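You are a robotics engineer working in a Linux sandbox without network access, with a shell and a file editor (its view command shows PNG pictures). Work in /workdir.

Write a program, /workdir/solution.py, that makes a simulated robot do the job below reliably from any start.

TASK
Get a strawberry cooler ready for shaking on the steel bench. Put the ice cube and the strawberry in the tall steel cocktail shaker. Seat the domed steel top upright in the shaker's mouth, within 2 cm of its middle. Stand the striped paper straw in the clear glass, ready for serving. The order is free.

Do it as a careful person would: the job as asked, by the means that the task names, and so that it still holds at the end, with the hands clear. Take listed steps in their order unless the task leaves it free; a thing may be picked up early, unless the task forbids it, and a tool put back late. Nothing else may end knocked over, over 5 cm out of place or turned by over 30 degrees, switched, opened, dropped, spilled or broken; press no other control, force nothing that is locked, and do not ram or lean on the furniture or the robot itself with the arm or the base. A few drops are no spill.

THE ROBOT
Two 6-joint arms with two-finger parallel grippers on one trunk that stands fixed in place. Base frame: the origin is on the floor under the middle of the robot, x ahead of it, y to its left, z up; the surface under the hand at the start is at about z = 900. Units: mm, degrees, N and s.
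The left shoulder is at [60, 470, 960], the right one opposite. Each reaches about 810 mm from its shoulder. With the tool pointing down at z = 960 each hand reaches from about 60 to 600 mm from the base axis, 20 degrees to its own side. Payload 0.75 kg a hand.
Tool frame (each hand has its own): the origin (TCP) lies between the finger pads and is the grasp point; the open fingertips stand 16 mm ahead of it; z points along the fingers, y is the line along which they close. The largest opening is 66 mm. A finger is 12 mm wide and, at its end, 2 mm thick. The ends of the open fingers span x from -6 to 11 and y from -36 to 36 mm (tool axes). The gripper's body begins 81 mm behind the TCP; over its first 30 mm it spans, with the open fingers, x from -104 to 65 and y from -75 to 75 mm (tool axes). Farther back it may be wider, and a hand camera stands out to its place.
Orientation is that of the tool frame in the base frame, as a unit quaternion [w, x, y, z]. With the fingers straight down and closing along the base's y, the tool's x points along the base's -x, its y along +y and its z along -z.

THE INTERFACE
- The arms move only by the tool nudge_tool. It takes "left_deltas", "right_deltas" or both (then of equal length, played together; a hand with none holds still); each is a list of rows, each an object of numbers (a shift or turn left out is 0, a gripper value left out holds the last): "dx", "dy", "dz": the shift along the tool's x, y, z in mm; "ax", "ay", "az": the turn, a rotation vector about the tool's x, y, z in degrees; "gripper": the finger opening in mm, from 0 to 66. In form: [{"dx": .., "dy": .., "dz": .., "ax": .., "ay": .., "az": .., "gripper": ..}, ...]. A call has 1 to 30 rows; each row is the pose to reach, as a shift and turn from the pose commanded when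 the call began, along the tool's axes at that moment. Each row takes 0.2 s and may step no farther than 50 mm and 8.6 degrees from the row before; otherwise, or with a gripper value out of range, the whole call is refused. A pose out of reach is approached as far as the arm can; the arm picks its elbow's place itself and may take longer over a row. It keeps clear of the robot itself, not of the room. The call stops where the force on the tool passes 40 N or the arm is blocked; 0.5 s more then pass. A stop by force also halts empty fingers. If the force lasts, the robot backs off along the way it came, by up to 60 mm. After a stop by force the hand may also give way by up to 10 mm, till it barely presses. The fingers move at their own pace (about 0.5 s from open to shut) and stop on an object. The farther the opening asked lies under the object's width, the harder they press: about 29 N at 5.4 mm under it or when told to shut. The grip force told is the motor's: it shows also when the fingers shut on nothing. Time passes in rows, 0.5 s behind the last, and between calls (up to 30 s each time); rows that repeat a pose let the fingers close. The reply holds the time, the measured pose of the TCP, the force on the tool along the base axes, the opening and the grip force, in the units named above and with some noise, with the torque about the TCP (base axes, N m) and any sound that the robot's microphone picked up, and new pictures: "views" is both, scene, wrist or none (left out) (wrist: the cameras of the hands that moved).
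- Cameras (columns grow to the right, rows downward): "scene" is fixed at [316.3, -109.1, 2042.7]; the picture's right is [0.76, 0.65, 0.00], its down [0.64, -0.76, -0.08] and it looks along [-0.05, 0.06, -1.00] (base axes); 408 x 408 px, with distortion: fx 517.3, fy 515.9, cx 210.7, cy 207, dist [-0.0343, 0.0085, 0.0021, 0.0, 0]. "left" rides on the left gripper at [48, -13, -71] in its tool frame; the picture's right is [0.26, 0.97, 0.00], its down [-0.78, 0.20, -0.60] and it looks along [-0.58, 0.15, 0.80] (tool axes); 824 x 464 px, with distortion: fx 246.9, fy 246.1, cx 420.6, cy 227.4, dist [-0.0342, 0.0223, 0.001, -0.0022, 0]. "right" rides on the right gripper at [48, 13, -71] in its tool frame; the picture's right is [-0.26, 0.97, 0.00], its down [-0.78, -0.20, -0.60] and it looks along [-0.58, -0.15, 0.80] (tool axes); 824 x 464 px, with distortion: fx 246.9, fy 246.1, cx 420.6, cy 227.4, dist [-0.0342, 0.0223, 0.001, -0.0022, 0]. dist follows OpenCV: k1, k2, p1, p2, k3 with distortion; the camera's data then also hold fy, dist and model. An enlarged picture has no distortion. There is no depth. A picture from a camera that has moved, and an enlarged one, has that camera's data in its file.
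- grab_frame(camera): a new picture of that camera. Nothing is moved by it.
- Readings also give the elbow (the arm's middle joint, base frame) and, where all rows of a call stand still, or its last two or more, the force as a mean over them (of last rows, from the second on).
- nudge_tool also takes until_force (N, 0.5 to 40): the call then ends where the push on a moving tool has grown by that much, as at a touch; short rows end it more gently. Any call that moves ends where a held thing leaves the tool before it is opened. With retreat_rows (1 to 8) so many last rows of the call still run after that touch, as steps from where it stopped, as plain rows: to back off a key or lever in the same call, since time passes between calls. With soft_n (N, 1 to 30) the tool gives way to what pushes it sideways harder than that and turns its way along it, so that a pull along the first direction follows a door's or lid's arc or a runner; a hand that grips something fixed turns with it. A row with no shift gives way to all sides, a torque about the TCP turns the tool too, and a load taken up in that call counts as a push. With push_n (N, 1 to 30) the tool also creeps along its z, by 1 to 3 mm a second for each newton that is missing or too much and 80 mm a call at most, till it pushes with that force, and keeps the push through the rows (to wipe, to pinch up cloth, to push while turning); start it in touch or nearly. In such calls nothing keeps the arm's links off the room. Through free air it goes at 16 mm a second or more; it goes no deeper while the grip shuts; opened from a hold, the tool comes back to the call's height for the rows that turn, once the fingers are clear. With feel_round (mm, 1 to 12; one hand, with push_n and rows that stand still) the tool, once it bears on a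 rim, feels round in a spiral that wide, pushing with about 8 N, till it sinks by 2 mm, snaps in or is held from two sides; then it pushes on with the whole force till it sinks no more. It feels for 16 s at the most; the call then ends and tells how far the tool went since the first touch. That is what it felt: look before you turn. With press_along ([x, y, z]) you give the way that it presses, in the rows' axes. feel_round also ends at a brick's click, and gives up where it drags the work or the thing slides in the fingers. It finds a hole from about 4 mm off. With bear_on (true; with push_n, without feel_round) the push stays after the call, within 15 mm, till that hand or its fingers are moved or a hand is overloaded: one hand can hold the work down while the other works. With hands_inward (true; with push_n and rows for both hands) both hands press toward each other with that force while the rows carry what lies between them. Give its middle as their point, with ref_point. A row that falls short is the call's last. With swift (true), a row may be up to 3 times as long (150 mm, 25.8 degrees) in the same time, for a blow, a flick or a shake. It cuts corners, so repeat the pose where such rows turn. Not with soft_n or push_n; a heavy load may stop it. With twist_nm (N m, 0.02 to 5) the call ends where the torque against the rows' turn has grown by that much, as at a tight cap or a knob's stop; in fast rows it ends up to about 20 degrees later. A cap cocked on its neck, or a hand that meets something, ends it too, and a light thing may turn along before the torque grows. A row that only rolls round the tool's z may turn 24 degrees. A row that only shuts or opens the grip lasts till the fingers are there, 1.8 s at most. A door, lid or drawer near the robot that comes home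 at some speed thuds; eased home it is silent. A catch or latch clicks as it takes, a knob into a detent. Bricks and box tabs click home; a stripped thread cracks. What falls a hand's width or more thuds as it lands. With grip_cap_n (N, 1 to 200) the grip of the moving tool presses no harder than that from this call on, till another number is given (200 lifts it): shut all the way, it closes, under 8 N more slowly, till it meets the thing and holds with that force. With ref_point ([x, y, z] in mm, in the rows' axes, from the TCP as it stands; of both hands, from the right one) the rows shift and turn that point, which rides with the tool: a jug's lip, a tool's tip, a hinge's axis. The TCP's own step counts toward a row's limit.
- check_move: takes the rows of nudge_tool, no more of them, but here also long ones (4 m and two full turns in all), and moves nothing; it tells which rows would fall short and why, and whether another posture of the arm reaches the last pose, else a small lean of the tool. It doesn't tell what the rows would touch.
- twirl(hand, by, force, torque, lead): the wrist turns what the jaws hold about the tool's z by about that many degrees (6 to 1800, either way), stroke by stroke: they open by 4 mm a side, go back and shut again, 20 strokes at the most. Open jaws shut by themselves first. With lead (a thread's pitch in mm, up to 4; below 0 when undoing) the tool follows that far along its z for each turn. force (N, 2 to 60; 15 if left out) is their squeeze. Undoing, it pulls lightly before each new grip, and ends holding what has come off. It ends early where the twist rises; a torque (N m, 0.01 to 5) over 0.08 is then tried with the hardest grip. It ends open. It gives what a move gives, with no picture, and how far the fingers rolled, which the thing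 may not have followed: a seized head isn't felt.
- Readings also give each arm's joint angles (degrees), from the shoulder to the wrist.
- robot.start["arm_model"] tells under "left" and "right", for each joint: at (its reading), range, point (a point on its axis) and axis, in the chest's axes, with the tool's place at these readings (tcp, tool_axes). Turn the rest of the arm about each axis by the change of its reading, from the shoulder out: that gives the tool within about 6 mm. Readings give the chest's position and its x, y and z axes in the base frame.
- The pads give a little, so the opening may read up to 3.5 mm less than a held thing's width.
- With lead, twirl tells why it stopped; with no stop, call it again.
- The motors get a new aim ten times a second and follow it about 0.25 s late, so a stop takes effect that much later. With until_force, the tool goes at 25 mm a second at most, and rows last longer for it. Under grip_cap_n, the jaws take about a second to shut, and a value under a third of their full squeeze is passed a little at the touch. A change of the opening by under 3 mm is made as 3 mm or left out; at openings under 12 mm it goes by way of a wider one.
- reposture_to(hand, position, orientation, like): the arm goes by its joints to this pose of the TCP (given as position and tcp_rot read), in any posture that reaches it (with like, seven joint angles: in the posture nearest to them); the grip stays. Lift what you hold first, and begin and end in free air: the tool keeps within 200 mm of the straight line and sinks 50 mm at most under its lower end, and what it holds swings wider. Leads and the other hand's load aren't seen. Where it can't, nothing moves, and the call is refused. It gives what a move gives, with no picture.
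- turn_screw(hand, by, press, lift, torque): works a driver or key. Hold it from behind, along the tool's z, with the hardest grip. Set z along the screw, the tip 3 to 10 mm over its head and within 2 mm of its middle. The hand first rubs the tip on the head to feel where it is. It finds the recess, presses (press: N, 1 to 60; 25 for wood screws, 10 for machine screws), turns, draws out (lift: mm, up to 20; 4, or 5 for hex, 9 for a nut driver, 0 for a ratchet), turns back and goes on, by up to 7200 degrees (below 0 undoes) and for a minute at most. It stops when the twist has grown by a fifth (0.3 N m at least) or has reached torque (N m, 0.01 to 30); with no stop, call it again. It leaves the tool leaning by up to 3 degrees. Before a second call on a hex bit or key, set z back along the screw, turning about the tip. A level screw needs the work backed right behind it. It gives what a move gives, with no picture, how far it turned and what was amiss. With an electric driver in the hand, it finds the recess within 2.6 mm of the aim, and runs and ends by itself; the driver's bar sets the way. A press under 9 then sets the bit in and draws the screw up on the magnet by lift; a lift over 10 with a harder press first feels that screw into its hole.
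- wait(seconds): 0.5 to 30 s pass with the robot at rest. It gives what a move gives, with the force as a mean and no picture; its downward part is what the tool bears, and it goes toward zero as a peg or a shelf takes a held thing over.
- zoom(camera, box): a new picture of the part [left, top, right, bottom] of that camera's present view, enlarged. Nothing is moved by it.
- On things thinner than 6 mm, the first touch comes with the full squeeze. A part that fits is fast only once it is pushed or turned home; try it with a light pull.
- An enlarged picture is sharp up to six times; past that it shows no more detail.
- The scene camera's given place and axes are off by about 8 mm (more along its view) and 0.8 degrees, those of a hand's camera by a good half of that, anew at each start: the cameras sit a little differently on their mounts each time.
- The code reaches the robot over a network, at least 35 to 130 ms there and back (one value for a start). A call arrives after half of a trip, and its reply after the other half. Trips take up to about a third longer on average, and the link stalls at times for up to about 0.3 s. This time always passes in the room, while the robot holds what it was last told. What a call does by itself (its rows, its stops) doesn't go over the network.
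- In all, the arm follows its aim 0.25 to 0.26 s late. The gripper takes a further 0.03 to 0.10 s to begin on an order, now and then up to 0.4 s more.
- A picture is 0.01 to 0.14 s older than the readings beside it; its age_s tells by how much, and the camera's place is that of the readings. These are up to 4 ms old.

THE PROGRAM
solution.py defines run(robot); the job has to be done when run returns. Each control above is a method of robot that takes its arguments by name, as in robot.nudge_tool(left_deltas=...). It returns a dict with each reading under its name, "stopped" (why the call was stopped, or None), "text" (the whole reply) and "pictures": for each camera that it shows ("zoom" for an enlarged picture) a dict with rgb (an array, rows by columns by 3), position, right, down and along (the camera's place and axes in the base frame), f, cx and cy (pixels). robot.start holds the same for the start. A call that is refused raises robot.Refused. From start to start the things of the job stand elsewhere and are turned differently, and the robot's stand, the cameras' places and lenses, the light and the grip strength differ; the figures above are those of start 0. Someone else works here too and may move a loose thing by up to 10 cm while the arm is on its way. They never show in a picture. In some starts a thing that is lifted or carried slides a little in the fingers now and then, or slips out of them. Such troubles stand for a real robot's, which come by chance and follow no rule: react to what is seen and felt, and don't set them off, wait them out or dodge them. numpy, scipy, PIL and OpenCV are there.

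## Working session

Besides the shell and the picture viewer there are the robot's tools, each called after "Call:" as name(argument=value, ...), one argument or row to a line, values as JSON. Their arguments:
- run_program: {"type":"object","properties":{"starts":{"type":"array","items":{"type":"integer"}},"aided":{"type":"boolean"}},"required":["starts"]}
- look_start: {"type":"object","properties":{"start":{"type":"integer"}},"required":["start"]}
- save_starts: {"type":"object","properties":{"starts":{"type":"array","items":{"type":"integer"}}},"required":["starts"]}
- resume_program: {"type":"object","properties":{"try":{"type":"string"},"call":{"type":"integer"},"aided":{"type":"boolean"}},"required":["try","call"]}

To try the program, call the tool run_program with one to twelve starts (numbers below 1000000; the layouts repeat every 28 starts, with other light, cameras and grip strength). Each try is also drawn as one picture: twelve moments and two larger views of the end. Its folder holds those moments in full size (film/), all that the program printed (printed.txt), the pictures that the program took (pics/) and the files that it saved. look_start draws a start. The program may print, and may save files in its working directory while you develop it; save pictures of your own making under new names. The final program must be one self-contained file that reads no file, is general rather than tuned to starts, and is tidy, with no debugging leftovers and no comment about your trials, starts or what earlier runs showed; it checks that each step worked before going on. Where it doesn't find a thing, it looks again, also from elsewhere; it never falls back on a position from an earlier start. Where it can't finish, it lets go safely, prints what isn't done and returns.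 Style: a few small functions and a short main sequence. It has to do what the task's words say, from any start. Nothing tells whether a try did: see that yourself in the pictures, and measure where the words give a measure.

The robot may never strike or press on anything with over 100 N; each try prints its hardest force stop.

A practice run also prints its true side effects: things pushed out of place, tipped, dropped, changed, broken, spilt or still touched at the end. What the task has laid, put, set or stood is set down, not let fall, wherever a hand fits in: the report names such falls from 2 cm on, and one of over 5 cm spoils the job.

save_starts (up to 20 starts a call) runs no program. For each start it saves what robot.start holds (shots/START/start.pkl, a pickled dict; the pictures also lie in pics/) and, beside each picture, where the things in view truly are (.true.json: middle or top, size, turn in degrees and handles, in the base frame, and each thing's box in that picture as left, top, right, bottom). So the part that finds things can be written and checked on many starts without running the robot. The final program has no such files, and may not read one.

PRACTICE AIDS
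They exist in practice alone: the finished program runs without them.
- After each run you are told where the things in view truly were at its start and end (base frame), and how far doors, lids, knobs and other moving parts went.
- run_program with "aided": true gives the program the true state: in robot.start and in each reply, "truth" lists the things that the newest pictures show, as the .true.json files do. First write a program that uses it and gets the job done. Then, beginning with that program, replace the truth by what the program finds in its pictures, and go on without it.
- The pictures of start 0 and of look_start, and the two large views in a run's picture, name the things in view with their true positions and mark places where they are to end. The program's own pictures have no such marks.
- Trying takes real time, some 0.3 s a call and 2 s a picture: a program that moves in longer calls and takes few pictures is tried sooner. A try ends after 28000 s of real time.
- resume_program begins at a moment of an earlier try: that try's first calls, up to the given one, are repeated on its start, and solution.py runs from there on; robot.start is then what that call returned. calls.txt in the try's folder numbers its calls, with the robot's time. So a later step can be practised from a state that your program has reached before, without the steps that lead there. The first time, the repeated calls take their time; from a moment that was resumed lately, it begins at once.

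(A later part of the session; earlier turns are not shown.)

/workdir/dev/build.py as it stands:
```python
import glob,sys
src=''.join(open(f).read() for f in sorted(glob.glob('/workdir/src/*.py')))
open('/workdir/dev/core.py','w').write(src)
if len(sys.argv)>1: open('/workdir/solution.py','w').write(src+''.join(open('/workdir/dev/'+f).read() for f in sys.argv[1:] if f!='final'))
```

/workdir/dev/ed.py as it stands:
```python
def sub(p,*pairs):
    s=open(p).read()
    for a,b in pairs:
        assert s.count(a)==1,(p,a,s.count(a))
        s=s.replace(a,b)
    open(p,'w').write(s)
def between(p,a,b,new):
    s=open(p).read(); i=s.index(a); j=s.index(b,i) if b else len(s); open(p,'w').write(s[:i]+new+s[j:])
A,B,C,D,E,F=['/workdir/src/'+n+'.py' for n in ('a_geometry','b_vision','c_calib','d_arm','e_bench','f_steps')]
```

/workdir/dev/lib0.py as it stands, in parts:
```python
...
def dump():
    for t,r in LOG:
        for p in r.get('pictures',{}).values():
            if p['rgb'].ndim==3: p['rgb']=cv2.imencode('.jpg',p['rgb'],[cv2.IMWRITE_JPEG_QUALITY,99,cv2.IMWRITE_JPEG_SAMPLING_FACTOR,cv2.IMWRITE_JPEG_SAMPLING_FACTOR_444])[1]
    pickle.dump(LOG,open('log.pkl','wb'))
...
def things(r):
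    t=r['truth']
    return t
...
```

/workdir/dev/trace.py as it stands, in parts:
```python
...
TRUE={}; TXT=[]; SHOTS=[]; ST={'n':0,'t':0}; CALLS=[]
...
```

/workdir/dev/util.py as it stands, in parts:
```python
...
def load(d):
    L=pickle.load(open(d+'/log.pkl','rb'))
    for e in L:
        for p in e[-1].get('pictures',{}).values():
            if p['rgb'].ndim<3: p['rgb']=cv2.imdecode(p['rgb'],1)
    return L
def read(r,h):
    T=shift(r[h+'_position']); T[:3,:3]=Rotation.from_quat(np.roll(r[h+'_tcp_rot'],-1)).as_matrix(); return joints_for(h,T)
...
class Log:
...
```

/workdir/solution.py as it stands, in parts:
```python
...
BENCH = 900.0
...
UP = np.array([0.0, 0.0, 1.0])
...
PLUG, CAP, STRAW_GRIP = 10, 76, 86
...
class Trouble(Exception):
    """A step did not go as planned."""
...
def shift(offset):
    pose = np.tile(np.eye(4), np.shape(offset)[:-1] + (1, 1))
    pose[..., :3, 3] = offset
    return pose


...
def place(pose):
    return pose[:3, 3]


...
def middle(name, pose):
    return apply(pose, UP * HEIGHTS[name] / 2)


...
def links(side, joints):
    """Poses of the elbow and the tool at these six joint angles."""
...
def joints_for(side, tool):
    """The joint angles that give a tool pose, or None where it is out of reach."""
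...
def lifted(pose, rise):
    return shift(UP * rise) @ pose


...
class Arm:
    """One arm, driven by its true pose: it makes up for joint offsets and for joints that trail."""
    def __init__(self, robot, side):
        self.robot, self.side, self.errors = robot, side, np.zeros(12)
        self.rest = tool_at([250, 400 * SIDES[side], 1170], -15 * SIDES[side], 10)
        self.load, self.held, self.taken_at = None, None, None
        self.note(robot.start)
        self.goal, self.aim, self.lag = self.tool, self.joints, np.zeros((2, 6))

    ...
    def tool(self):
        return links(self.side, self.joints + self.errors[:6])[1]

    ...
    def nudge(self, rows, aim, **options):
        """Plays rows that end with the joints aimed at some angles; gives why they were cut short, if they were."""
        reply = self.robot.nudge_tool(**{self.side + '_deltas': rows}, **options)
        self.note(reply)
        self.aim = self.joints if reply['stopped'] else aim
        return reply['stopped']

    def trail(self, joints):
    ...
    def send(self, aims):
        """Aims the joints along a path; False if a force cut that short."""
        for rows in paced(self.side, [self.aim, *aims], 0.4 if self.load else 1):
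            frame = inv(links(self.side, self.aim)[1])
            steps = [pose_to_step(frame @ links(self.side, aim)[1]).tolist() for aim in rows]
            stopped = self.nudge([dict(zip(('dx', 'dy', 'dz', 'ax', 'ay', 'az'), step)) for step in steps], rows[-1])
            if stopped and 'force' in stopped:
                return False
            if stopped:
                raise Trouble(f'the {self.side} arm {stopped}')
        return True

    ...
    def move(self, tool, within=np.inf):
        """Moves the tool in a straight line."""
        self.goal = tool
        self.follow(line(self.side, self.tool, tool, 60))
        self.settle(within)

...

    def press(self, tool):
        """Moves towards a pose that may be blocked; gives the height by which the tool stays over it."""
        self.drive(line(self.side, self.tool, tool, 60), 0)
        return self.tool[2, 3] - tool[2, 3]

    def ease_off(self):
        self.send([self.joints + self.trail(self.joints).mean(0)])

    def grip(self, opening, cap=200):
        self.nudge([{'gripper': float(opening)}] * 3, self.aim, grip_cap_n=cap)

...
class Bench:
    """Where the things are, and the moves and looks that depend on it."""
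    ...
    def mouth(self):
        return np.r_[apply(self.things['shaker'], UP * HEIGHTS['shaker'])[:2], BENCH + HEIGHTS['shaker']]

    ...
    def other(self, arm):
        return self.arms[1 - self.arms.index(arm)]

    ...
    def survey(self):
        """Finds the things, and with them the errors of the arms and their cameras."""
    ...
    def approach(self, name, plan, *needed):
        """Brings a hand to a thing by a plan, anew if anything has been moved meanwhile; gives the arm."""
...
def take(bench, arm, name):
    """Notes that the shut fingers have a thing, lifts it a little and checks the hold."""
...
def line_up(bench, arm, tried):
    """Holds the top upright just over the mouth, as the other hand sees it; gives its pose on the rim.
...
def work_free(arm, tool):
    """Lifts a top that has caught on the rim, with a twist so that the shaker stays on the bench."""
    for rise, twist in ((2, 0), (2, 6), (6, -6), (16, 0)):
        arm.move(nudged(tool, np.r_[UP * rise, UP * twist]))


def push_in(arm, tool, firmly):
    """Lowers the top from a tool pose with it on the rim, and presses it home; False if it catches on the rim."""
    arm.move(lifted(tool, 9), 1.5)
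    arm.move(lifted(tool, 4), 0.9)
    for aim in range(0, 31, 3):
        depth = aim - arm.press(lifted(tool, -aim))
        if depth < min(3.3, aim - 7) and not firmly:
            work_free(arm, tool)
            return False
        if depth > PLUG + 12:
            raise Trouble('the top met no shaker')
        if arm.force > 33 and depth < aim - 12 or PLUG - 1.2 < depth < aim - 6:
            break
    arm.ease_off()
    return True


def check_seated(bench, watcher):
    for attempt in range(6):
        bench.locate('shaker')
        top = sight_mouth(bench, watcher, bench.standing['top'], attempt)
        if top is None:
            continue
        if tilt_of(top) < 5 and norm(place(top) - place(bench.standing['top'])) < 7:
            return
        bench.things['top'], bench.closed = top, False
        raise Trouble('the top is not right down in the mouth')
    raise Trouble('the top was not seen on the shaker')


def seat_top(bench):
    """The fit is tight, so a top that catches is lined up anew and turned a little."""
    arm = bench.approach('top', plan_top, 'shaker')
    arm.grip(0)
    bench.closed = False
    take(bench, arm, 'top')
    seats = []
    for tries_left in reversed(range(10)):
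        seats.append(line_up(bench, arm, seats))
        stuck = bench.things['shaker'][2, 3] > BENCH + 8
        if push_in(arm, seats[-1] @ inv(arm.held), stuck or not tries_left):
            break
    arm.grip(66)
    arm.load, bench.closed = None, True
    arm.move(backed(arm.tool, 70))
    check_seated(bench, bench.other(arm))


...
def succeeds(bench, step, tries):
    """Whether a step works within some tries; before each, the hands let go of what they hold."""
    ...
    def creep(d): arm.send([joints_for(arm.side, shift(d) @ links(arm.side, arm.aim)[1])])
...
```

```bash
cd /workdir && python3 dev/build.py final; python3 - <<'EOF'
import pickle,numpy as np
np.set_printoptions(suppress=True,linewidth=220,precision=1)
O=pickle.load(open('/workdir/runs/071_start0/log.pkl','rb'))
for v in (1,2):
    E=np.array([o[3] for o in O if o[2]==v])
    for k,n in enumerate('rtz'): print(v,n,'mean',E[:,:,k].mean(0),'sd',E[:,:,k].std(0))
    i=2 if v==1 else 9; D=E[:,i+1:]-E[:,i:i+1]
    for k,n in enumerate('rtz'): print('  sink',n,'mean',D[:,:,k].mean(0),'sd',D[:,:,k].std(0))
for o in O[::10]+O[2::10]:
    print(o[0],'r',o[3][2:,0],'z',o[3][2:,2]); print('    dJ1',np.diff(o[3][2:,4]),'dJ2',np.diff(o[3][2:,5]),'dJ4',np.diff(o[3][2:,7]))
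EOF
```

```text
1 r mean [ 0.1 -0.1  0.  -0.2 -0.3 -0.2 -0.2 -0.5] sd [0.7 0.6 0.5 0.5 0.5 0.5 0.6 0.6]
1 t mean [ 0.1 -0.2 -0.2 -0.  -0.   0.1  0.   0. ] sd [0.8 1.1 0.8 0.9 0.9 1.  1.1 1.2]
1 z mean [15.7  9.9  4.4  2.5  0.4 -1.6 -3.8 -5.9] sd [1.5 1.1 1.2 1.2 1.2 1.3 1.5 1.5]
  sink r mean [-0.2 -0.3 -0.2 -0.2 -0.5] sd [0.5 0.4 0.5 0.5 0.5]
  sink t mean [0.1 0.1 0.2 0.2 0.2] sd [0.5 0.7 0.8 0.9 0.9]
  sink z mean [ -1.9  -3.9  -6.   -8.2 -10.3] sd [1.1 0.9 0.9 1.2 1.3]
2 r mean [ 0.  -0.  -0.1 -0.  -0.1 -0.1  0.1  0.  -0.2 -0.1  0.   0.2  0.2] sd [0.6 0.5 0.4 0.4 0.5 0.4 0.3 0.5 0.4 0.5 0.6 0.6 0.6]
2 t mean [ 0.2  0.  -0.   0.  -0.1  0.   0.1 -0.   0.  -0.2 -0.1 -0.1 -0.1] sd [0.7 0.7 0.8 0.6 0.5 0.5 0.5 0.6 0.5 0.6 0.5 0.5 0.5]
2 z mean [16.6 12.4 11.4 10.6  9.4  8.5  7.7  6.7  5.2  4.4  2.6  0.7 -1.3] sd [1.3 1.3 1.9 2.  2.4 2.7 2.3 2.6 3.  3.2 3.1 2.7 3. ]
  sink r mean [0.1 0.2 0.3] sd [0.4 0.5 0.5]
  sink t mean [0. 0. 0.] sd [0.4 0.4 0.5]
  sink z mean [-1.8 -3.8 -5.7] sd [1.  0.9 1.1]
435 r [ 0.1 -0.6 -0.3 -1.  -1.  -0.9] z [ 4.7  1.8  1.1 -3.  -5.  -6.2]
    dJ1 [-0.2  0.  -0.1 -0.   0. ] dJ2 [0.8 0.1 0.8 0.4 0.2] dJ4 [-0.6 -0.1 -0.6 -0.4 -0.2]
487 r [ 0.3  0.1  0.2  0.4  0.4 -0.3] z [ 4.2  1.9 -0.3 -2.1 -5.6 -9.6]
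    dJ1 [ 0.   0.2  0.  -0.   0. ] dJ2 [0.4 0.1 0.3 0.7 0.6] dJ4 [-0.3 -0.1 -0.3 -0.7 -0.4]
540 r [ 0.1  0.2 -0.5 -0.6 -0.6 -1.4] z [ 5.5  4.2  2.3  0.4 -2.1 -4.7]
    dJ1 [-0.  -0.2 -0.1 -0.  -0.1] dJ2 [0.3 0.6 0.5 0.5 0.5] dJ4 [-0.3 -0.4 -0.5 -0.5 -0.3]
450 r [ 0.2 -0.4 -0.3 -0.3  0.1  0.1] z [ 4.1  2.3  1.6 -1.1 -2.6 -4.4]
    dJ1 [-0.1 -0.   0.1  0.  -0. ] dJ2 [0.6 0.2 0.4 0.3 0.4] dJ4 [-0.3 -0.2 -0.3 -0.2 -0.3]
400 r [-0.4 -0.  -0.2  0.1 -0.2 -0.6] z [ 5.8  3.4  0.9 -1.4 -3.4 -5.6]
    dJ1 [ 0.1 -0.   0.  -0.1  0. ] dJ2 [0.4 0.5 0.4 0.5 0.4] dJ4 [-0.4 -0.5 -0.4 -0.4 -0.2]
435 r [-0.   0.   0.1  0.3  0.3 -0.1] z [ 2.6 -0.2 -1.9 -4.7 -6.8 -8.5]
    dJ1 [ 0.1  0.  -0.  -0.   0.1] dJ2 [0.4 0.3 0.6 0.4 0. ] dJ4 [-0.3 -0.3 -0.6 -0.4  0.1]
487 r [-0.3  0.1 -0.6 -0.8 -1.  -0.7] z [ 3.5  3.7  0.1 -2.5 -4.7 -5.1]
    dJ1 [ 0.  -0.1 -0.1 -0.1 -0. ] dJ2 [-0.   0.8  0.6  0.5  0.2] dJ4 [-0.1 -0.5 -0.6 -0.4 -0.2]
540 r [-0.3 -0.2 -0.2 -0.  -0.8 -0.4] z [ 4.4  2.3  1.1 -0.9 -3.3 -3.6]
    dJ1 [-0.1 -0.   0.  -0.2 -0. ] dJ2 [0.6 0.3 0.4 0.7 0.1] dJ4 [-0.6 -0.3 -0.4 -0.5 -0.3]
450 r [1.1 0.3 0.4 0.5 0.6 1. ] z [ 6.3  1.5  0.6 -1.6 -4.  -4.8]
    dJ1 [ 0.  -0.  -0.   0.1 -0. ] dJ2 [0.7 0.2 0.5 0.3 0.3] dJ4 [-0.4 -0.3 -0.5 -0.3 -0.3]
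400 r [-0.4 -0.4 -1.1 -0.3 -1.  -0.8] z [ 4.3  2.6 -0.1 -1.3 -4.2 -6.7]
    dJ1 [-0.  -0.1  0.  -0.   0. ] dJ2 [0.3 0.7 0.3 0.5 0.5] dJ4 [-0.3 -0.5 -0.4 -0.4 -0.5]
```

```bash
cd /workdir/dev && python3 - <<'EOF'
from util import *
L=Log('055_start1011'); m=L.L['start']['arm_model']['right']; print(m['range'], L.L['start']['arm_model']['left']['range'])
EOF
grep -rh "out of reach" /workdir/runs/059_start2017/printed.txt /workdir/runs/060_start2017/printed.txt | cut -c1-400 | head -4
python3 - <<'EOF'
from ed import *
sub(D,
("""        self.load, self.held, self.taken_at = None, None, None
""","""        self.limits = np.delete(robot.start['arm_model'][side]['range'], 2, 0).T + [[1.5], [-1.5]]
        self.load, self.held, self.taken_at = None, None, None
"""),
("""        self.aim = self.joints if reply['stopped'] else aim
        return reply['stopped']
""","""        stopped = reply['stopped'] or ('came to its limit' if 'out of reach' in reply['text'] else None)
        self.aim = self.joints if stopped else aim
        return stopped
"""),
("[self.aim, *aims], 0.4","[self.aim, *np.clip(aims, *self.limits)], 0.4"),
('''    def press(self, tool):
''','''    def creep(self, offset):
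        """Shifts the aim a little without turning it, which is the steadiest way to move."""
        self.send([joints_for(self.side, shift(offset) @ links(self.side, self.aim)[1])])

    def press(self, tool):
'''))
between(F,'def push_in(','def check_seated(','''def feed_in(arm, seat):
    """Steers the top down into the mouth in small steps; False if it catches on the rim."""
    def gap():
        return place(seat) - place(arm.tool @ arm.held)

    arm.move(lifted(seat, 11) @ inv(arm.held), 1.5)
    for step in range(16):
        arm.creep(np.r_[0.8 * gap()[:2], min(gap()[2] + max(9 - 1.5 * step, 2), 0)])
        if gap()[2] > -3.3 and norm(gap()[:2]) < 0.3 + step / 30:
            break
    for aim in np.arange(gap()[2] + 1.5, 10, 1.5):
        arm.creep(UP * -1.5)
        if not aim - 4.5 < gap()[2] < 3.5:
            break
    return gap()[2] > 3.5


def press_home(arm, tool):
    """Presses the top down from a tool pose with it on the rim, till it sinks no more."""
    for aim in range(6, 31, 3):
        depth = aim - arm.press(lifted(tool, -aim))
        if depth > PLUG + 12:
            raise Trouble('the top met no shaker')
        if arm.force > 33 and depth < aim - 12 or PLUG - 1.2 < depth < aim - 6:
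            break
    arm.ease_off()


''')
sub(F,('''        stuck = bench.things['shaker'][2, 3] > BENCH + 8
        if push_in(arm, seats[-1] @ inv(arm.held), stuck or not tries_left):
            break
''','''        stuck = bench.things['shaker'][2, 3] > BENCH + 8
        if feed_in(arm, seats[-1]) or stuck or not tries_left:
            break
        work_free(arm, seats[-1] @ inv(arm.held))
    press_home(arm, seats[-1] @ inv(arm.held))
'''))
EOF
cat > x11.py <<'EOF'

STRESS=[]
def run(robot):
    bench=Bench(robot); bench.survey(); rng=np.random.default_rng(int(robot.start['left_position'][0]*1000+bench.mouth[0]*100))
    def true():
        robot.grab_frame(camera='scene'); return dict(top=TRUE['top'],shaker=TRUE['shaker'])
    def test(bench):
        arm=bench.approach('top',plan_top,'shaker'); arm.grip(0); take(bench,arm,'top'); seats=[]
        while len(STRESS)<16:
            seat=line_up(bench,arm,seats[:1]+seats[1:][-2:]); seats.append(seat); w=bench.other(arm)
            rec=dict(seat=seat,top=arm.tool@arm.held,shaker=bench.things['shaker'],T0=true(),side=arm.side,call=ST['n'],shots=len(SHOTS)); STRESS.append(rec)
            a=rng.uniform(0,2*np.pi); off=np.array([np.cos(a),np.sin(a),0])*(0 if len(STRESS)%4==1 else rng.uniform(.8,2.4)); PATH.clear()
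            rec.update(off=off,ok=feed_in(arm,shift(off)@seat)); rec.update(path=np.array(PATH),T1=true(),T2=[])
            for k in range(5):
                work_free(arm,shift(off)@seat@inv(arm.held)); rec['T2'].append(true())
                if TRUE['shaker']['centre'][2]<974: break
            else: return arm.move(seat@inv(arm.held))
    try: succeeds(bench,test,3)
    finally: pickle.dump(STRESS,open('stress.pkl','wb'))
PATH=[]; _creep=Arm.creep
def _cr(a,o): _creep(a,o); PATH.append(np.r_[place(a.tool@a.held),o])
Arm.creep=_cr
EOF
python3 build.py x11.py trace.py; python3 -c "import ast;ast.parse(open('/workdir/solution.py').read())"
```

```text
[[-175.0, 175.0], [-104.0, 70.0], [0.0, 0.0], [2.0, 178.0], [-175.0, 175.0], [-105.0, 126.0], [-175.0, 175.0]] [[-175.0, 175.0], [-104.0, 70.0], [0.0, 0.0], [2.0, 178.0], [-175.0, 175.0], [-105.0, 126.0], [-175.0, 175.0]]
left hand out of reach, approached as far as the arm can: row 13 (row 13: joint 5 at its end (1 is at the shoulder); short by 6.0 mm and 0.0 degrees)
```

Call:
run_program(
  starts=[2017,1003,1002,1006,1018,1011,1015,1017],
  aided=true,
)

```text
start 2017: the program ran to its end; ended at 347 s after 185 calls; force stops 0; side effects: shaker lid is still touched; picture: runs/072_start2017/film.png
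truly, at the start (base frame, mm): ice cube middle [345.0, -280.0, 912.0], turned -95.0 degrees; cocktail shaker middle [435.0, -88.0, 971.0], turned -103.0 degrees; hulled strawberry middle [305.0, -108.0, 916.0], turned 111.0 degrees; shaker top middle [447.0, -336.0, 946.0], turned -135.0 degrees; paper straw middle [319.0, -4.0, 904.0], turned -93.0 degrees; water glass top [422.0, 91.0, 912.0], turned 149.0 degrees; mini oven temperature dial middle [554.0, -562.0, 1093.0], turned to 0.0 degrees (shut 0.0, open 270.0); probe thermometer middle [452.0, 385.0, 909.0], turned -93.0 degrees; mini oven timer dial middle [554.0, -562.0, 994.0], turned to 0.0 degrees (shut 0.0, open 270.0); mini oven door middle [579.0, -343.0, 1044.0], turned to -0.0 degrees (shut 0.0, open 88.0); microwave door middle [561.0, 296.0, 1051.0], turned to 0.0 degrees (shut 0.0, open 100.0); soup bowl middle [417.0, 788.0, 926.0], turned -92.0 degrees
truly, at the end (base frame, mm): ice cube middle [345.0, -280.0, 912.0], turned -95.0 degrees; cocktail shaker middle [473.0, 2.0, 977.0], turned -92.0 degrees; shaker top middle [472.0, 1.0, 1090.0], turned -103.0 degrees; paper straw middle [319.0, -4.0, 904.0], turned -93.0 degrees; water glass top [422.0, 91.0, 912.0], turned 149.0 degrees; microwave time dial middle [524.0, 53.0, 1057.0], turned to 0.0 degrees (shut 0.0, open 330.0); microwave start button middle [532.0, 31.0, 950.0], slid to -0.0 (shut 0.0, open 2.0); microwave stop button middle [534.0, 75.0, 950.0], slid to -0.0 (shut 0.0, open 2.0); water glass middle [422.0, 91.0, 949.0], turned 149.0 degrees; microwave door middle [561.0, 296.0, 1051.0], turned to 0.0 degrees (shut 0.0, open 100.0); mini oven door middle [579.0, -343.0, 1044.0], turned to -0.0 degrees (shut 0.0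, open 88.0); microwave turntable middle [741.0, 279.0, 949.0], turned to 0.0 degrees (shut 0.0, open 90.0); probe thermometer middle [452.0, 385.0, 909.0], turned -93.0 degrees
truly, parts that move: mini oven temperature dial turns from 0 (shut) to 270 (open) degrees: 0 at the start, 0 to 0 on the way, 0 at the end; mini oven timer dial turns from 0 (shut) to 270 (open) degrees: 0 at the start, 0 to 0 on the way, 0 at the end; mini oven door turns from 0 (shut) to 88 (open) degrees: -0 at the start, -0 to -0 on the way, -0 at the end; microwave door turns from 0 (shut) to 100 (open) degrees: 0 at the start, 0 to 0 on the way, 0 at the end; microwave time dial turns from 0 (shut) to 330 (open) degrees: 0 at the start, 0 to 0 on the way, 0 at the end; microwave start button slides from 0 (shut) to 2 (open) mm: -0 at the start, -0 to -0 on the way, -0 at the end; microwave stop button slides from 0 (shut) to 2 (open) mm: -0 at the start, -0 to -0 on the way, -0 at the end; microwave turntable turns from 0 (shut) to 90 (open) degrees: 0 at the start, 0 to 0 on the way, 0 at the end

start 1003: the program ran to its end; ended at 245 s after 117 calls; force stops 0; side effects: shaker lid is still touched; picture: runs/072_start1003/film.png
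truly, at the start (base frame, mm): ice cube middle [472.0, -241.0, 912.0], turned 97.0 degrees; cocktail shaker middle [581.0, -8.0, 971.0], turned -87.0 degrees; hulled strawberry middle [500.0, 99.0, 916.0], turned -115.0 degrees; shaker top middle [538.0, -152.0, 946.0], turned -96.0 degrees; paper straw middle [475.0, 56.0, 904.0], turned -90.0 degrees; water glass top [617.0, 178.0, 912.0], turned -136.0 degrees; probe thermometer middle [591.0, 450.0, 909.0], turned -90.0 degrees; microwave door middle [704.0, 366.0, 1051.0], turned to -0.0 degrees (shut 0.0, open 100.0); mini oven temperature dial middle [734.0, -492.0, 1093.0], turned to 0.0 degrees (shut 0.0, open 270.0)
truly, at the end (base frame, mm): cocktail shaker middle [583.0, -9.0, 974.0], turned -87.0 degrees; hulled strawberry middle [500.0, 99.0, 916.0], turned -115.0 degrees; shaker top middle [582.0, -9.0, 1087.0], turned -76.0 degrees; paper straw middle [475.0, 56.0, 904.0], turned -90.0 degrees; water glass top [617.0, 178.0, 912.0], turned -136.0 degrees; microwave time dial middle [677.0, 121.0, 1057.0], turned to 0.0 degrees (shut 0.0, open 330.0); microwave start button middle [686.0, 99.0, 950.0], slid to -0.0 (shut 0.0, open 2.0); microwave stop button middle [686.0, 143.0, 950.0], slid to -0.0 (shut 0.0, open 2.0); water glass middle [617.0, 178.0, 949.0], turned -136.0 degrees; mini oven door middle [749.0, -272.0, 1044.0], turned to -0.0 degrees (shut 0.0, open 88.0); microwave door middle [704.0, 366.0, 1051.0], turned to -0.0 degrees (shut 0.0, open 100.0)
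truly, parts that move: microwave door turns from 0 (shut) to 100 (open) degrees: -0 at the start, -0 to -0 on the way, -0 at the end; mini oven temperature dial turns from 0 (shut) to 270 (open) degrees: 0 at the start, 0 to 0 on the way, 0 at the end; mini oven door turns from 0 (shut) to 88 (open) degrees: -0 at the start, -0 to -0 on the way, -0 at the end; microwave time dial turns from 0 (shut) to 330 (open) degrees: 0 at the start, 0 to 0 on the way, 0 at the end; microwave start button slides from 0 (shut) to 2 (open) mm: -0 at the start, -0 to -0 on the way, -0 at the end; mini oven timer dial turns from 0 (shut) to 270 (open) degrees: 0 at the start, 0 to 0 on the way, 0 at the end; microwave stop button slides from 0 (shut) to 2 (open) mm: -0 at the start, -0 to -0 on the way, -0 at the end; microwave turntable turns from 0 (shut) to 90 (open) degrees: 0 at the start, 0 to 0 on the way, 0 at the end

start 1002: the program ran to its end; ended at 496 s after 275 calls; force stops 0; side effects: shaker lid is still touched; picture: runs/072_start1002/film.png
truly, at the start (base frame, mm): ice cube middle [503.0, -298.0, 912.0], turned 46.0 degrees; cocktail shaker middle [602.0, -129.0, 971.0], turned -62.0 degrees; hulled strawberry middle [443.0, -169.0, 916.0], turned -154.0 degrees; shaker top middle [609.0, -360.0, 946.0], turned 21.0 degrees; paper straw middle [489.0, 16.0, 904.0], turned -93.0 degrees; water glass top [540.0, 161.0, 912.0], turned -40.0 degrees; probe thermometer middle [625.0, 404.0, 909.0], turned -93.0 degrees; mini oven temperature dial middle [720.0, -544.0, 1093.0], turned to 0.0 degrees (shut 0.0, open 270.0)
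truly, at the end (base frame, mm): ice cube middle [503.0, -298.0, 912.0], turned 46.0 degrees; cocktail shaker middle [604.0, -134.0, 971.0], turned -63.0 degrees; hulled strawberry middle [443.0, -169.0, 916.0], turned -154.0 degrees; shaker top middle [604.0, -135.0, 1083.0], turned 25.0 degrees; paper straw middle [489.0, 16.0, 904.0], turned -93.0 degrees; water glass top [540.0, 161.0, 912.0], turned -40.0 degrees; microwave time dial middle [694.0, 71.0, 1057.0], turned to 0.0 degrees (shut 0.0, open 330.0); mini oven door middle [746.0, -325.0, 1044.0], turned to -0.0 degrees (shut 0.0, open 88.0); microwave start button middle [702.0, 49.0, 950.0], slid to -0.0 (shut 0.0, open 2.0); microwave stop button middle [704.0, 93.0, 950.0], slid to -0.0 (shut 0.0, open 2.0); water glass middle [540.0, 161.0, 949.0], turned -40.0 degrees; mini oven temperature dial middle [720.0, -544.0, 1093.0], turned to 0.0 degrees (shut 0.0, open 270.0); mini oven timer dial middle [720.0, -544.0, 994.0], turned to 0.0 degrees (shut 0.0, open 270.0)
truly, parts that move: mini oven temperature dial turns from 0 (shut) to 270 (open) degrees: 0 at the start, 0 to 0 on the way, 0 at the end; mini oven door turns from 0 (shut) to 88 (open) degrees: -0 at the start, -0 to -0 on the way, -0 at the end; microwave time dial turns from 0 (shut) to 330 (open) degrees: 0 at the start, 0 to 0 on the way, 0 at the end; mini oven timer dial turns from 0 (shut) to 270 (open) degrees: 0 at the start, 0 to 0 on the way, 0 at the end; microwave start button slides from 0 (shut) to 2 (open) mm: -0 at the start, -0 to -0 on the way, -0 at the end; microwave stop button slides from 0 (shut) to 2 (open) mm: -0 at the start, -0 to -0 on the way, -0 at the end; microwave door turns from 0 (shut) to 100 (open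) degrees: 0 at the start, 0 to 0 on the way, 0 at the end; microwave turntable turns from 0 (shut) to 90 (open) degrees: 0 at the start, 0 to 0 on the way, 0 at the end

start 1006: the program ran to its end; ended at 836 s after 143 calls; force stops 0; side effects: shaker lid was dropped, not set down; picture: runs/072_start1006/film.png
truly, at the start (base frame, mm): ice cube middle [460.0, -53.0, 912.0], turned -117.0 degrees; cocktail shaker middle [542.0, -109.0, 971.0], turned -62.0 degrees; hulled strawberry middle [442.0, -104.0, 916.0], turned 28.0 degrees; shaker top middle [475.0, -297.0, 946.0], turned 142.0 degrees; paper straw middle [405.0, -10.0, 904.0], turned -96.0 degrees; water glass top [494.0, 72.0, 912.0], turned 77.0 degrees; mini oven temperature dial middle [609.0, -581.0, 1093.0], turned to 0.0 degrees (shut 0.0, open 270.0); probe thermometer middle [560.0, 371.0, 909.0], turned -96.0 degrees; mini oven timer dial middle [609.0, -581.0, 994.0], turned to 0.0 degrees (shut 0.0, open 270.0); mini oven door middle [646.0, -364.0, 1044.0], turned to -0.0 degrees (shut 0.0, open 88.0); microwave door middle [664.0, 276.0, 1051.0], turned to 0.0 degrees (shut 0.0, open 100.0)
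truly, at the end (base frame, mm): ice cube middle [460.0, -53.0, 912.0], turned -117.0 degrees; cocktail shaker middle [542.0, -109.0, 971.0], turned -62.0 degrees; hulled strawberry middle [442.0, -104.0, 916.0], turned 28.0 degrees; shaker top middle [637.0, -131.0, 934.0], turned 157.0 degrees; paper straw middle [405.0, -10.0, 904.0], turned -96.0 degrees; water glass top [494.0, 72.0, 912.0], turned 77.0 degrees; microwave time dial middle [613.0, 35.0, 1057.0], turned to 0.0 degrees (shut 0.0, open 330.0); water glass middle [494.0, 72.0, 949.0], turned 77.0 degrees; microwave start button middle [620.0, 12.0, 950.0], slid to -0.0 (shut 0.0, open 2.0); microwave stop button middle [624.0, 56.0, 950.0], slid to -0.0 (shut 0.0, open 2.0); microwave door middle [664.0, 276.0, 1051.0], turned to 0.0 degrees (shut 0.0, open 100.0); mini oven temperature dial middle [609.0, -581.0, 1093.0], turned to 0.0 degrees (shut 0.0, open 270.0); mini oven door middle [646.0, -364.0, 1044.0], turned to -0.0 degrees (shut 0.0, open 88.0); mini oven timer dial middle [609.0, -581.0, 994.0], turned to 0.0 degrees (shut 0.0, open 270.0)
truly, parts that move: mini oven temperature dial turns from 0 (shut) to 270 (open) degrees: 0 at the start, 0 to 0 on the way, 0 at the end; mini oven timer dial turns from 0 (shut) to 270 (open) degrees: 0 at the start, 0 to 0 on the way, 0 at the end; mini oven door turns from 0 (shut) to 88 (open) degrees: -0 at the start, -0 to -0 on the way, -0 at the end; microwave door turns from 0 (shut) to 100 (open) degrees: 0 at the start, 0 to 0 on the way, 0 at the end; microwave time dial turns from 0 (shut) to 330 (open) degrees: 0 at the start, 0 to 0 on the way, 0 at the end; microwave start button slides from 0 (shut) to 2 (open) mm: -0 at the start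, -0 to -0 on the way, -0 at the end; microwave stop button slides from 0 (shut) to 2 (open) mm: -0 at the start, -0 to -0 on the way, -0 at the end; microwave turntable turns from 0 (shut) to 90 (open) degrees: 0 at the start, 0 to 0 on the way, 0 at the end
trouble: the right arm stopped in row 9 (right hand): the held thing left the tool; the commanded pose is now the measured one
trouble: the top was not found
trouble: the top was not found

start 1018: the program ran to its end; ended at 539 s after 331 calls; force stops 0; side effects: shaker lid is still touched; picture: runs/072_start1018/film.png
truly, at the start (base frame, mm): ice cube middle [327.0, -143.0, 912.0], turned 128.0 degrees; cocktail shaker middle [433.0, -130.0, 971.0], turned 95.0 degrees; hulled strawberry middle [287.0, -62.0, 916.0], turned -65.0 degrees; shaker top middle [331.0, -285.0, 946.0], turned -168.0 degrees; paper straw middle [312.0, 51.0, 904.0], turned -89.0 degrees; water glass top [358.0, 193.0, 912.0], turned -74.0 degrees; probe thermometer middle [416.0, 449.0, 909.0], turned -89.0 degrees; microwave door middle [531.0, 368.0, 1051.0], turned to 0.0 degrees (shut 0.0, open 100.0); mini oven temperature dial middle [587.0, -489.0, 1093.0], turned to 0.0 degrees (shut 0.0, open 270.0); mini oven timer dial middle [587.0, -489.0, 994.0], turned to 0.0 degrees (shut 0.0, open 270.0); water glass middle [358.0, 193.0, 949.0], turned -74.0 degrees; mini oven door middle [596.0, -268.0, 1044.0], turned to -0.0 degrees (shut 0.0, open 88.0); microwave time dial middle [512.0, 123.0, 1057.0], turned to 0.0 degrees (shut 0.0, open 330.0); microwave stop button middle [520.0, 145.0, 950.0], slid to -0.0 (shut 0.0, open 2.0); soup bowl middle [351.0, 847.0, 926.0], turned -87.0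 degrees
truly, at the end (base frame, mm): ice cube middle [327.0, -143.0, 912.0], turned 128.0 degrees; cocktail shaker middle [441.0, -143.0, 975.0], turned 105.0 degrees; hulled strawberry middle [287.0, -62.0, 916.0], turned -65.0 degrees; shaker top middle [439.0, -143.0, 1089.0], turned -136.0 degrees; paper straw middle [312.0, 51.0, 904.0], turned -89.0 degrees; water glass top [358.0, 193.0, 912.0], turned -74.0 degrees; mini oven door middle [596.0, -268.0, 1044.0], turned to -0.0 degrees (shut 0.0, open 88.0); microwave time dial middle [512.0, 123.0, 1057.0], turned to 0.0 degrees (shut 0.0, open 330.0); microwave start button middle [521.0, 101.0, 950.0], slid to -0.0 (shut 0.0, open 2.0); water glass middle [358.0, 193.0, 949.0], turned -74.0 degrees; microwave stop button middle [520.0, 145.0, 950.0], slid to -0.0 (shut 0.0, open 2.0); mini oven temperature dial middle [587.0, -489.0, 1093.0], turned to 0.0 degrees (shut 0.0, open 270.0); mini oven timer dial middle [587.0, -489.0, 994.0], turned to 0.0 degrees (shut 0.0, open 270.0)
truly, parts that move: microwave door turns from 0 (shut) to 100 (open) degrees: 0 at the start, 0 to 0 on the way, 0 at the end; mini oven temperature dial turns from 0 (shut) to 270 (open) degrees: 0 at the start, 0 to 0 on the way, 0 at the end; mini oven timer dial turns from 0 (shut) to 270 (open) degrees: 0 at the start, 0 to 0 on the way, 0 at the end; mini oven door turns from 0 (shut) to 88 (open) degrees: -0 at the start, -0 to -0 on the way, -0 at the end; microwave time dial turns from 0 (shut) to 330 (open) degrees: 0 at the start, 0 to 0 on the way, 0 at the end; microwave stop button slides from 0 (shut) to 2 (open) mm: -0 at the start, -0 to -0 on the way, -0 at the end; microwave start button slides from 0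 (shut) to 2 (open) mm: -0 at the start, -0 to -0 on the way, -0 at the end; microwave turntable turns from 0 (shut) to 90 (open) degrees: 0 at the start, 0 to 0 on the way, 0 at the end

start 1011: the program ran to its end; ended at 303 s after 157 calls; force stops 0; side effects: shaker lid is still touched; picture: runs/072_start1011/film.png
truly, at the start (base frame, mm): ice cube middle [313.0, -134.0, 912.0], turned 75.0 degrees; cocktail shaker middle [428.0, -79.0, 971.0], turned -20.0 degrees; hulled strawberry middle [325.0, -76.0, 916.0], turned -155.0 degrees; shaker top middle [378.0, -226.0, 946.0], turned 39.0 degrees; paper straw middle [333.0, 35.0, 904.0], turned -88.0 degrees; water glass top [436.0, 111.0, 912.0], turned -107.0 degrees; probe thermometer middle [435.0, 433.0, 909.0], turned -88.0 degrees; microwave door middle [551.0, 353.0, 1051.0], turned to 0.0 degrees (shut 0.0, open 100.0); mini oven temperature dial middle [612.0, -503.0, 1093.0], turned to 0.0 degrees (shut 0.0, open 270.0); mini oven timer dial middle [612.0, -503.0, 994.0], turned to 0.0 degrees (shut 0.0, open 270.0); mini oven door middle [619.0, -283.0, 1044.0], turned to -0.0 degrees (shut 0.0, open 88.0); soup bowl middle [367.0, 831.0, 926.0], turned -87.0 degrees; microwave time dial middle [533.0, 107.0, 1057.0], turned to 0.0 degrees (shut 0.0, open 330.0); water glass middle [436.0, 111.0, 949.0], turned -107.0 degrees
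truly, at the end (base frame, mm): ice cube middle [313.0, -134.0, 912.0], turned 75.0 degrees; cocktail shaker middle [434.0, -79.0, 976.0], turned -13.0 degrees; hulled strawberry middle [325.0, -76.0, 916.0], turned -155.0 degrees; shaker top middle [433.0, -78.0, 1088.0], turned 57.0 degrees; paper straw middle [333.0, 35.0, 904.0], turned -88.0 degrees; water glass top [436.0, 111.0, 912.0], turned -107.0 degrees; microwave time dial middle [533.0, 107.0, 1057.0], turned to 0.0 degrees (shut 0.0, open 330.0); microwave start button middle [543.0, 86.0, 950.0], slid to -0.0 (shut 0.0, open 2.0); water glass middle [436.0, 111.0, 949.0], turned -107.0 degrees; mini oven door middle [619.0, -283.0, 1044.0], turned to -0.0 degrees (shut 0.0, open 88.0); microwave stop button middle [541.0, 130.0, 950.0], slid to -0.0 (shut 0.0, open 2.0); microwave door middle [551.0, 353.0, 1051.0], turned to 0.0 degrees (shut 0.0, open 100.0)
truly, parts that move: microwave door turns from 0 (shut) to 100 (open) degrees: 0 at the start, 0 to 0 on the way, 0 at the end; mini oven temperature dial turns from 0 (shut) to 270 (open) degrees: 0 at the start, 0 to 0 on the way, 0 at the end; mini oven timer dial turns from 0 (shut) to 270 (open) degrees: 0 at the start, 0 to 0 on the way, 0 at the end; mini oven door turns from 0 (shut) to 88 (open) degrees: -0 at the start, -0 to -0 on the way, -0 at the end; microwave time dial turns from 0 (shut) to 330 (open) degrees: 0 at the start, 0 to 0 on the way, 0 at the end; microwave start button slides from 0 (shut) to 2 (open) mm: -0 at the start, -0 to -0 on the way, -0 at the end; microwave stop button slides from 0 (shut) to 2 (open) mm: -0 at the start, -0 to -0 on the way, -0 at the end; microwave turntable turns from 0 (shut) to 90 (open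) degrees: 0 at the start, 0 to 0 on the way, 0 at the end

start 1015: the program ran to its end; ended at 679 s after 405 calls; force stops 0; side effects: shaker lid is still touched; picture: runs/072_start1015/film.png
truly, at the start (base frame, mm): ice cube middle [457.0, -216.0, 912.0], turned -136.0 degrees; cocktail shaker middle [619.0, -139.0, 971.0], turned -176.0 degrees; hulled strawberry middle [493.0, -142.0, 916.0], turned -25.0 degrees; shaker top middle [606.0, -266.0, 946.0], turned -44.0 degrees; paper straw middle [508.0, 1.0, 904.0], turned -93.0 degrees; water glass top [549.0, 98.0, 912.0], turned -31.0 degrees; probe thermometer middle [645.0, 389.0, 909.0], turned -93.0 degrees
truly, at the end (base frame, mm): ice cube middle [457.0, -216.0, 912.0], turned -136.0 degrees; cocktail shaker middle [615.0, -139.0, 973.0], turned 162.0 degrees; hulled strawberry middle [493.0, -142.0, 916.0], turned -25.0 degrees; shaker top middle [613.0, -141.0, 1085.0], turned -50.0 degrees; paper straw middle [508.0, 1.0, 904.0], turned -93.0 degrees; water glass top [549.0, 98.0, 912.0], turned -31.0 degrees; microwave time dial middle [713.0, 56.0, 1057.0], turned to 0.0 degrees (shut 0.0, open 330.0); mini oven door middle [764.0, -341.0, 1044.0], turned to -0.0 degrees (shut 0.0, open 88.0); microwave start button middle [721.0, 33.0, 950.0], slid to -0.0 (shut 0.0, open 2.0); microwave stop button middle [724.0, 77.0, 950.0], slid to -0.0 (shut 0.0, open 2.0); water glass middle [549.0, 98.0, 949.0], turned -31.0 degrees; mini oven temperature dial middle [737.0, -560.0, 1093.0], turned to 0.0 degrees (shut 0.0, open 270.0)
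truly, parts that move: mini oven door turns from 0 (shut) to 88 (open) degrees: -0 at the start, -0 to -0 on the way, -0 at the end; microwave time dial turns from 0 (shut) to 330 (open) degrees: 0 at the start, 0 to 0 on the way, 0 at the end; mini oven temperature dial turns from 0 (shut) to 270 (open) degrees: 0 at the start, 0 to 0 on the way, 0 at the end; mini oven timer dial turns from 0 (shut) to 270 (open) degrees: 0 at the start, 0 to 0 on the way, 0 at the end; microwave stop button slides from 0 (shut) to 2 (open) mm: -0 at the start, -0 to -0 on the way, -0 at the end; microwave start button slides from 0 (shut) to 2 (open) mm: -0 at the start, -0 to -0 on the way, -0 at the end; microwave door turns from 0 (shut) to 100 (open) degrees: 0 at the start, 0 to 0 on the way, 0 at the end; microwave turntable turns from 0 (shut) to 90 (open) degrees: 0 at the start, 0 to 0 on the way, 0 at the end

start 1017: the program ran to its end; ended at 229 s after 110 calls; force stops 0; side effects: shaker lid is still touched; picture: runs/072_start1017/film.png
truly, at the start (base frame, mm): ice cube middle [308.0, -213.0, 912.0], turned 41.0 degrees; cocktail shaker middle [489.0, -112.0, 971.0], turned -148.0 degrees; hulled strawberry middle [408.0, -205.0, 916.0], turned 19.0 degrees; shaker top middle [398.0, -318.0, 946.0], turned -143.0 degrees; paper straw middle [368.0, 2.0, 904.0], turned -96.0 degrees; water glass top [502.0, 143.0, 912.0], turned 13.0 degrees; probe thermometer middle [522.0, 383.0, 909.0], turned -96.0 degrees; microwave door middle [626.0, 288.0, 1051.0], turned to 0.0 degrees (shut 0.0, open 100.0); mini oven door middle [610.0, -351.0, 1044.0], turned to -0.0 degrees (shut 0.0, open 88.0); water glass middle [502.0, 143.0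, 949.0], turned 13.0 degrees; soup bowl middle [508.0, 786.0, 926.0], turned -95.0 degrees
truly, at the end (base frame, mm): ice cube middle [308.0, -213.0, 912.0], turned 41.0 degrees; cocktail shaker middle [487.0, -110.0, 975.0], turned -152.0 degrees; hulled strawberry middle [408.0, -205.0, 916.0], turned 19.0 degrees; shaker top middle [487.0, -112.0, 1090.0], turned -152.0 degrees; paper straw middle [368.0, 2.0, 904.0], turned -96.0 degrees; water glass top [502.0, 143.0, 912.0], turned 13.0 degrees; microwave time dial middle [576.0, 47.0, 1057.0], turned to 0.0 degrees (shut 0.0, open 330.0); microwave start button middle [583.0, 24.0, 950.0], slid to -0.0 (shut 0.0, open 2.0); microwave stop button middle [587.0, 68.0, 950.0], slid to -0.0 (shut 0.0, open 2.0); mini oven door middle [610.0, -351.0, 1044.0], turned to -0.0 degrees (shut 0.0, open 88.0); water glass middle [502.0, 143.0, 949.0], turned 13.0 degrees; microwave door middle [626.0, 288.0, 1051.0], turned to 0.0 degrees (shut 0.0, open 100.0)
truly, parts that move: microwave door turns from 0 (shut) to 100 (open) degrees: 0 at the start, 0 to 0 on the way, 0 at the end; mini oven door turns from 0 (shut) to 88 (open) degrees: -0 at the start, -0 to -0 on the way, -0 at the end; microwave time dial turns from 0 (shut) to 330 (open) degrees: 0 at the start, 0 to 0 on the way, 0 at the end; microwave start button slides from 0 (shut) to 2 (open) mm: -0 at the start, -0 to -0 on the way, -0 at the end; mini oven timer dial turns from 0 (shut) to 270 (open) degrees: 0 at the start, 0 to 0 on the way, 0 at the end; microwave stop button slides from 0 (shut) to 2 (open) mm: -0 at the start, -0 to -0 on the way, -0 at the end; mini oven temperature dial turns from 0 (shut) to 270 (open) degrees: 0 at the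 start, 0 to 0 on the way, 0 at the end; microwave turntable turns from 0 (shut) to 90 (open) degrees: 0 at the start, 0 to 0 on the way, 0 at the end
```

```bash
cd /workdir && cp dev/final_057.py solution.py; cd dev; cat > stress.py <<'EOF'
from util import *
for d in sorted(sum([glob.glob('/workdir/runs/%s*/stress.pkl'%p) for p in sys.argv[1:]],[])):
    S=pickle.load(open(d,'rb')); print(d.split('/')[-2])
    for r in S:
        if 'path' not in r: continue
        rel=lambda T:np.subtract(T['top']['centre'],T['shaker']['centre'])
        est=middle('top',r['top'])-middle('shaker',r['shaker']); P=r['path'][:,:3]-place(r['seat']); sink=(r['path'][:,3]==0); i=np.argmin(abs(P[:,2]))
        print(' vis',(est-rel(r['T0'])).round(1),'at rim',P[i,:2],'n',(~sink).sum(),'ok' if r['ok'] else 'NO','z',P[sink,2][-4:],'true',rel(r['T1']).astype(int),r['T1']['top']['tilt'],'y%d'%((r['T1']['top']['yaw']-r['T1']['shaker']['yaw'])%(360/14)),'hang',len(r['T2'])-1,int(rel(r['T2'][-1])[2]))
EOF
python3 stress.py 072 | sed -E 's/ +/ /g; s/\[ /[/g'
```

```text
072_start1002
 vis [-2.2 2.9 0.8] at rim [-1.1 1.3] n 13 NO z [0.5 1.4 0.3] true [3 -3 117] 3 y24 hang 0 131
 vis [0.9 0.2 -0.2] at rim [0.8 1.8] n 7 NO z [-0.2 -0.6 -0.6 -0.7] true [1 1 117] 2 y8 hang 0 133
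 vis [-0.4 -0.9 -0.6] at rim [-0.3 0.8] n 5 NO z [0.4 0.4 -0.3 -0.4] true [-1 0 117] 2 y16 hang 0 134
 vis [-0. 1. 1.] at rim [-1.1 0.1] n 7 NO z [0.7 0.5 0.5 0.7] true [-2 -1 117] 0 y0 hang 0 130
 vis [-1.1 1.9 3.1] at rim [0.2 -0.2] n 15 NO z [0.6 0.5 -0.1 -0.3] true [0 0 114] 2 y10 hang 4 112
072_start1003
 vis [-0.2 0.1 0.9] at rim [-0.4 0.2] n 11 NO z [0.2 -0.2 -0.5 -0.7] true [-1 -1 116] 2 y11 hang 4 113
072_start1006
072_start1011
 vis [-0.8 -0.9 0.6] at rim [0.4 1. ] n 12 NO z [-0.3 -0.7 -1.2 -1.6] true [1 1 116] 2 y10 hang 0 132
 vis [-0. -1.2 0.7] at rim [-0.8 2. ] n 15 ok z [0.1 -0.5 -3.5 -3.8] true [0 2 114] 1 y18 hang 4 113
072_start1015
 vis [-0.8 2.9 1.3] at rim [0.3 0.4] n 7 NO z [1.6 1.1 1.1 1.3] true [-1 -2 117] 2 y4 hang 0 128
 vis [-1.7 2.1 0.5] at rim [-0.5 -1.6] n 5 NO z [0.6 0.6 0.8 0.9] true [0 -4 118] 2 y17 hang 0 134
 vis [-2.3 2.4 0.9] at rim [1.7 -0.7] n 7 NO z [1.3 1.4 1.3] true [3 -3 117] 2 y1 hang 0 132
 vis [-2.3 2.8 1.5] at rim [1.5 1.9] n 6 NO z [0.6 0.7 0.5 0.5] true [3 -2 117] 2 y3 hang 0 132
 vis [-1.5 3.1 0.9] at rim [0.7 -0.5] n 5 NO z [0.9 0.8 0.9 0.9] true [1 -3 117] 2 y1 hang 0 132
 vis [-0.4 1.1 0.9] at rim [-0.6 -2.6] n 6 NO z [2. 2.1 1.9 1.9] true [-1 -4 118] 2 y5 hang 0 133
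 vis [-2.5 3.9 1.1] at rim [1.1 1.4] n 16 NO z [0.5 0.1 0.1 0. ] true [2 -4 117] 2 y10 hang 0 134
 vis [-3.6 3.9 1.7] at rim [0.2 -1.6] n 10 NO z [1.4 1.5 1.7] true [1 -5 117] 1 y6 hang 0 133
 vis [-2.6 3.9 2. ] at rim [-0.1 -0.4] n 9 NO z [2.4 2.5 2.3 2.3] true [1 -3 118] 2 y17 hang 0 131
 vis [-0.5 1.1 2.4] at rim [0.3 0.3] n 5 NO z [1.9 1.9 1.8 1. ] true [0 -2 116] 2 y19 hang 4 112
072_start1017
 vis [0.8 -0.1 0.5] at rim [0.7 0.1] n 8 ok z [-3.6] true [-1 1 115] 2 y0 hang 4 116
072_start1018
 vis [-0.8 -2.6 -0.7] at rim [0.4 -0.4] n 7 ok z [-1.8 -2.6 -3.2 -3.8] true [0 1 114] 2 y3 hang 0 133
 vis [0.5 -3.6 -0.8] at rim [-0.5 0.2] n 10 NO z [0.1 -1.1 -1.4 -1.5] true [-1 5 117] 0 y8 hang 0 134
 vis [-1.7 -0.6 0.8] at rim [-1.4 -1.9] n 5 NO z [-0. -0.5 -2.2 -2.5] true [0 -1 113] 1 y13 hang 4 131
 vis [0.4 -1.7 -0.1] at rim [-1.8 2.2] n 11 NO z [-0. 0. 0. -0.] true [-2 4 117] 1 y19 hang 0 134
 vis [-0.9 -0.6 -0.2] at rim [-1. -0.4] n 5 NO z [-1.1 -1.7 -2.5 -3. ] true [-1 0 114] 2 y9 hang 0 135
 vis [-0.3 -0.7 -0.7] at rim [-1.5 -1.2] n 7 ok z [-2. -2.9 -3.2 -3.7] true [-2 1 114] 3 y13 hang 0 137
 vis [1.1 -0.6 -1. ] at rim [-0.7 -0.3] n 7 ok z [-1.3 -2. -3.5 -4.2] true [-1 2 114] 2 y16 hang 4 113
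072_start2017
 vis [-0.3 0. 0.6] at rim [0.2 -0.3] n 10 NO z [-0.6 -0.8 -1.1 -1.3] true [-1 0 116] 0 y8 hang 0 135
 vis [0.3 1.6 0.2] at rim [-2.1 0.3] n 16 NO z [-0.4 -1. -1.6 -1.7] true [-1 1 116] 1 y18 hang 0 136
 vis [-0.1 0.4 0.9] at rim [0.1 1.6] n 11 ok z [-4.1] true [0 1 113] 1 y14 hang 4 113
```

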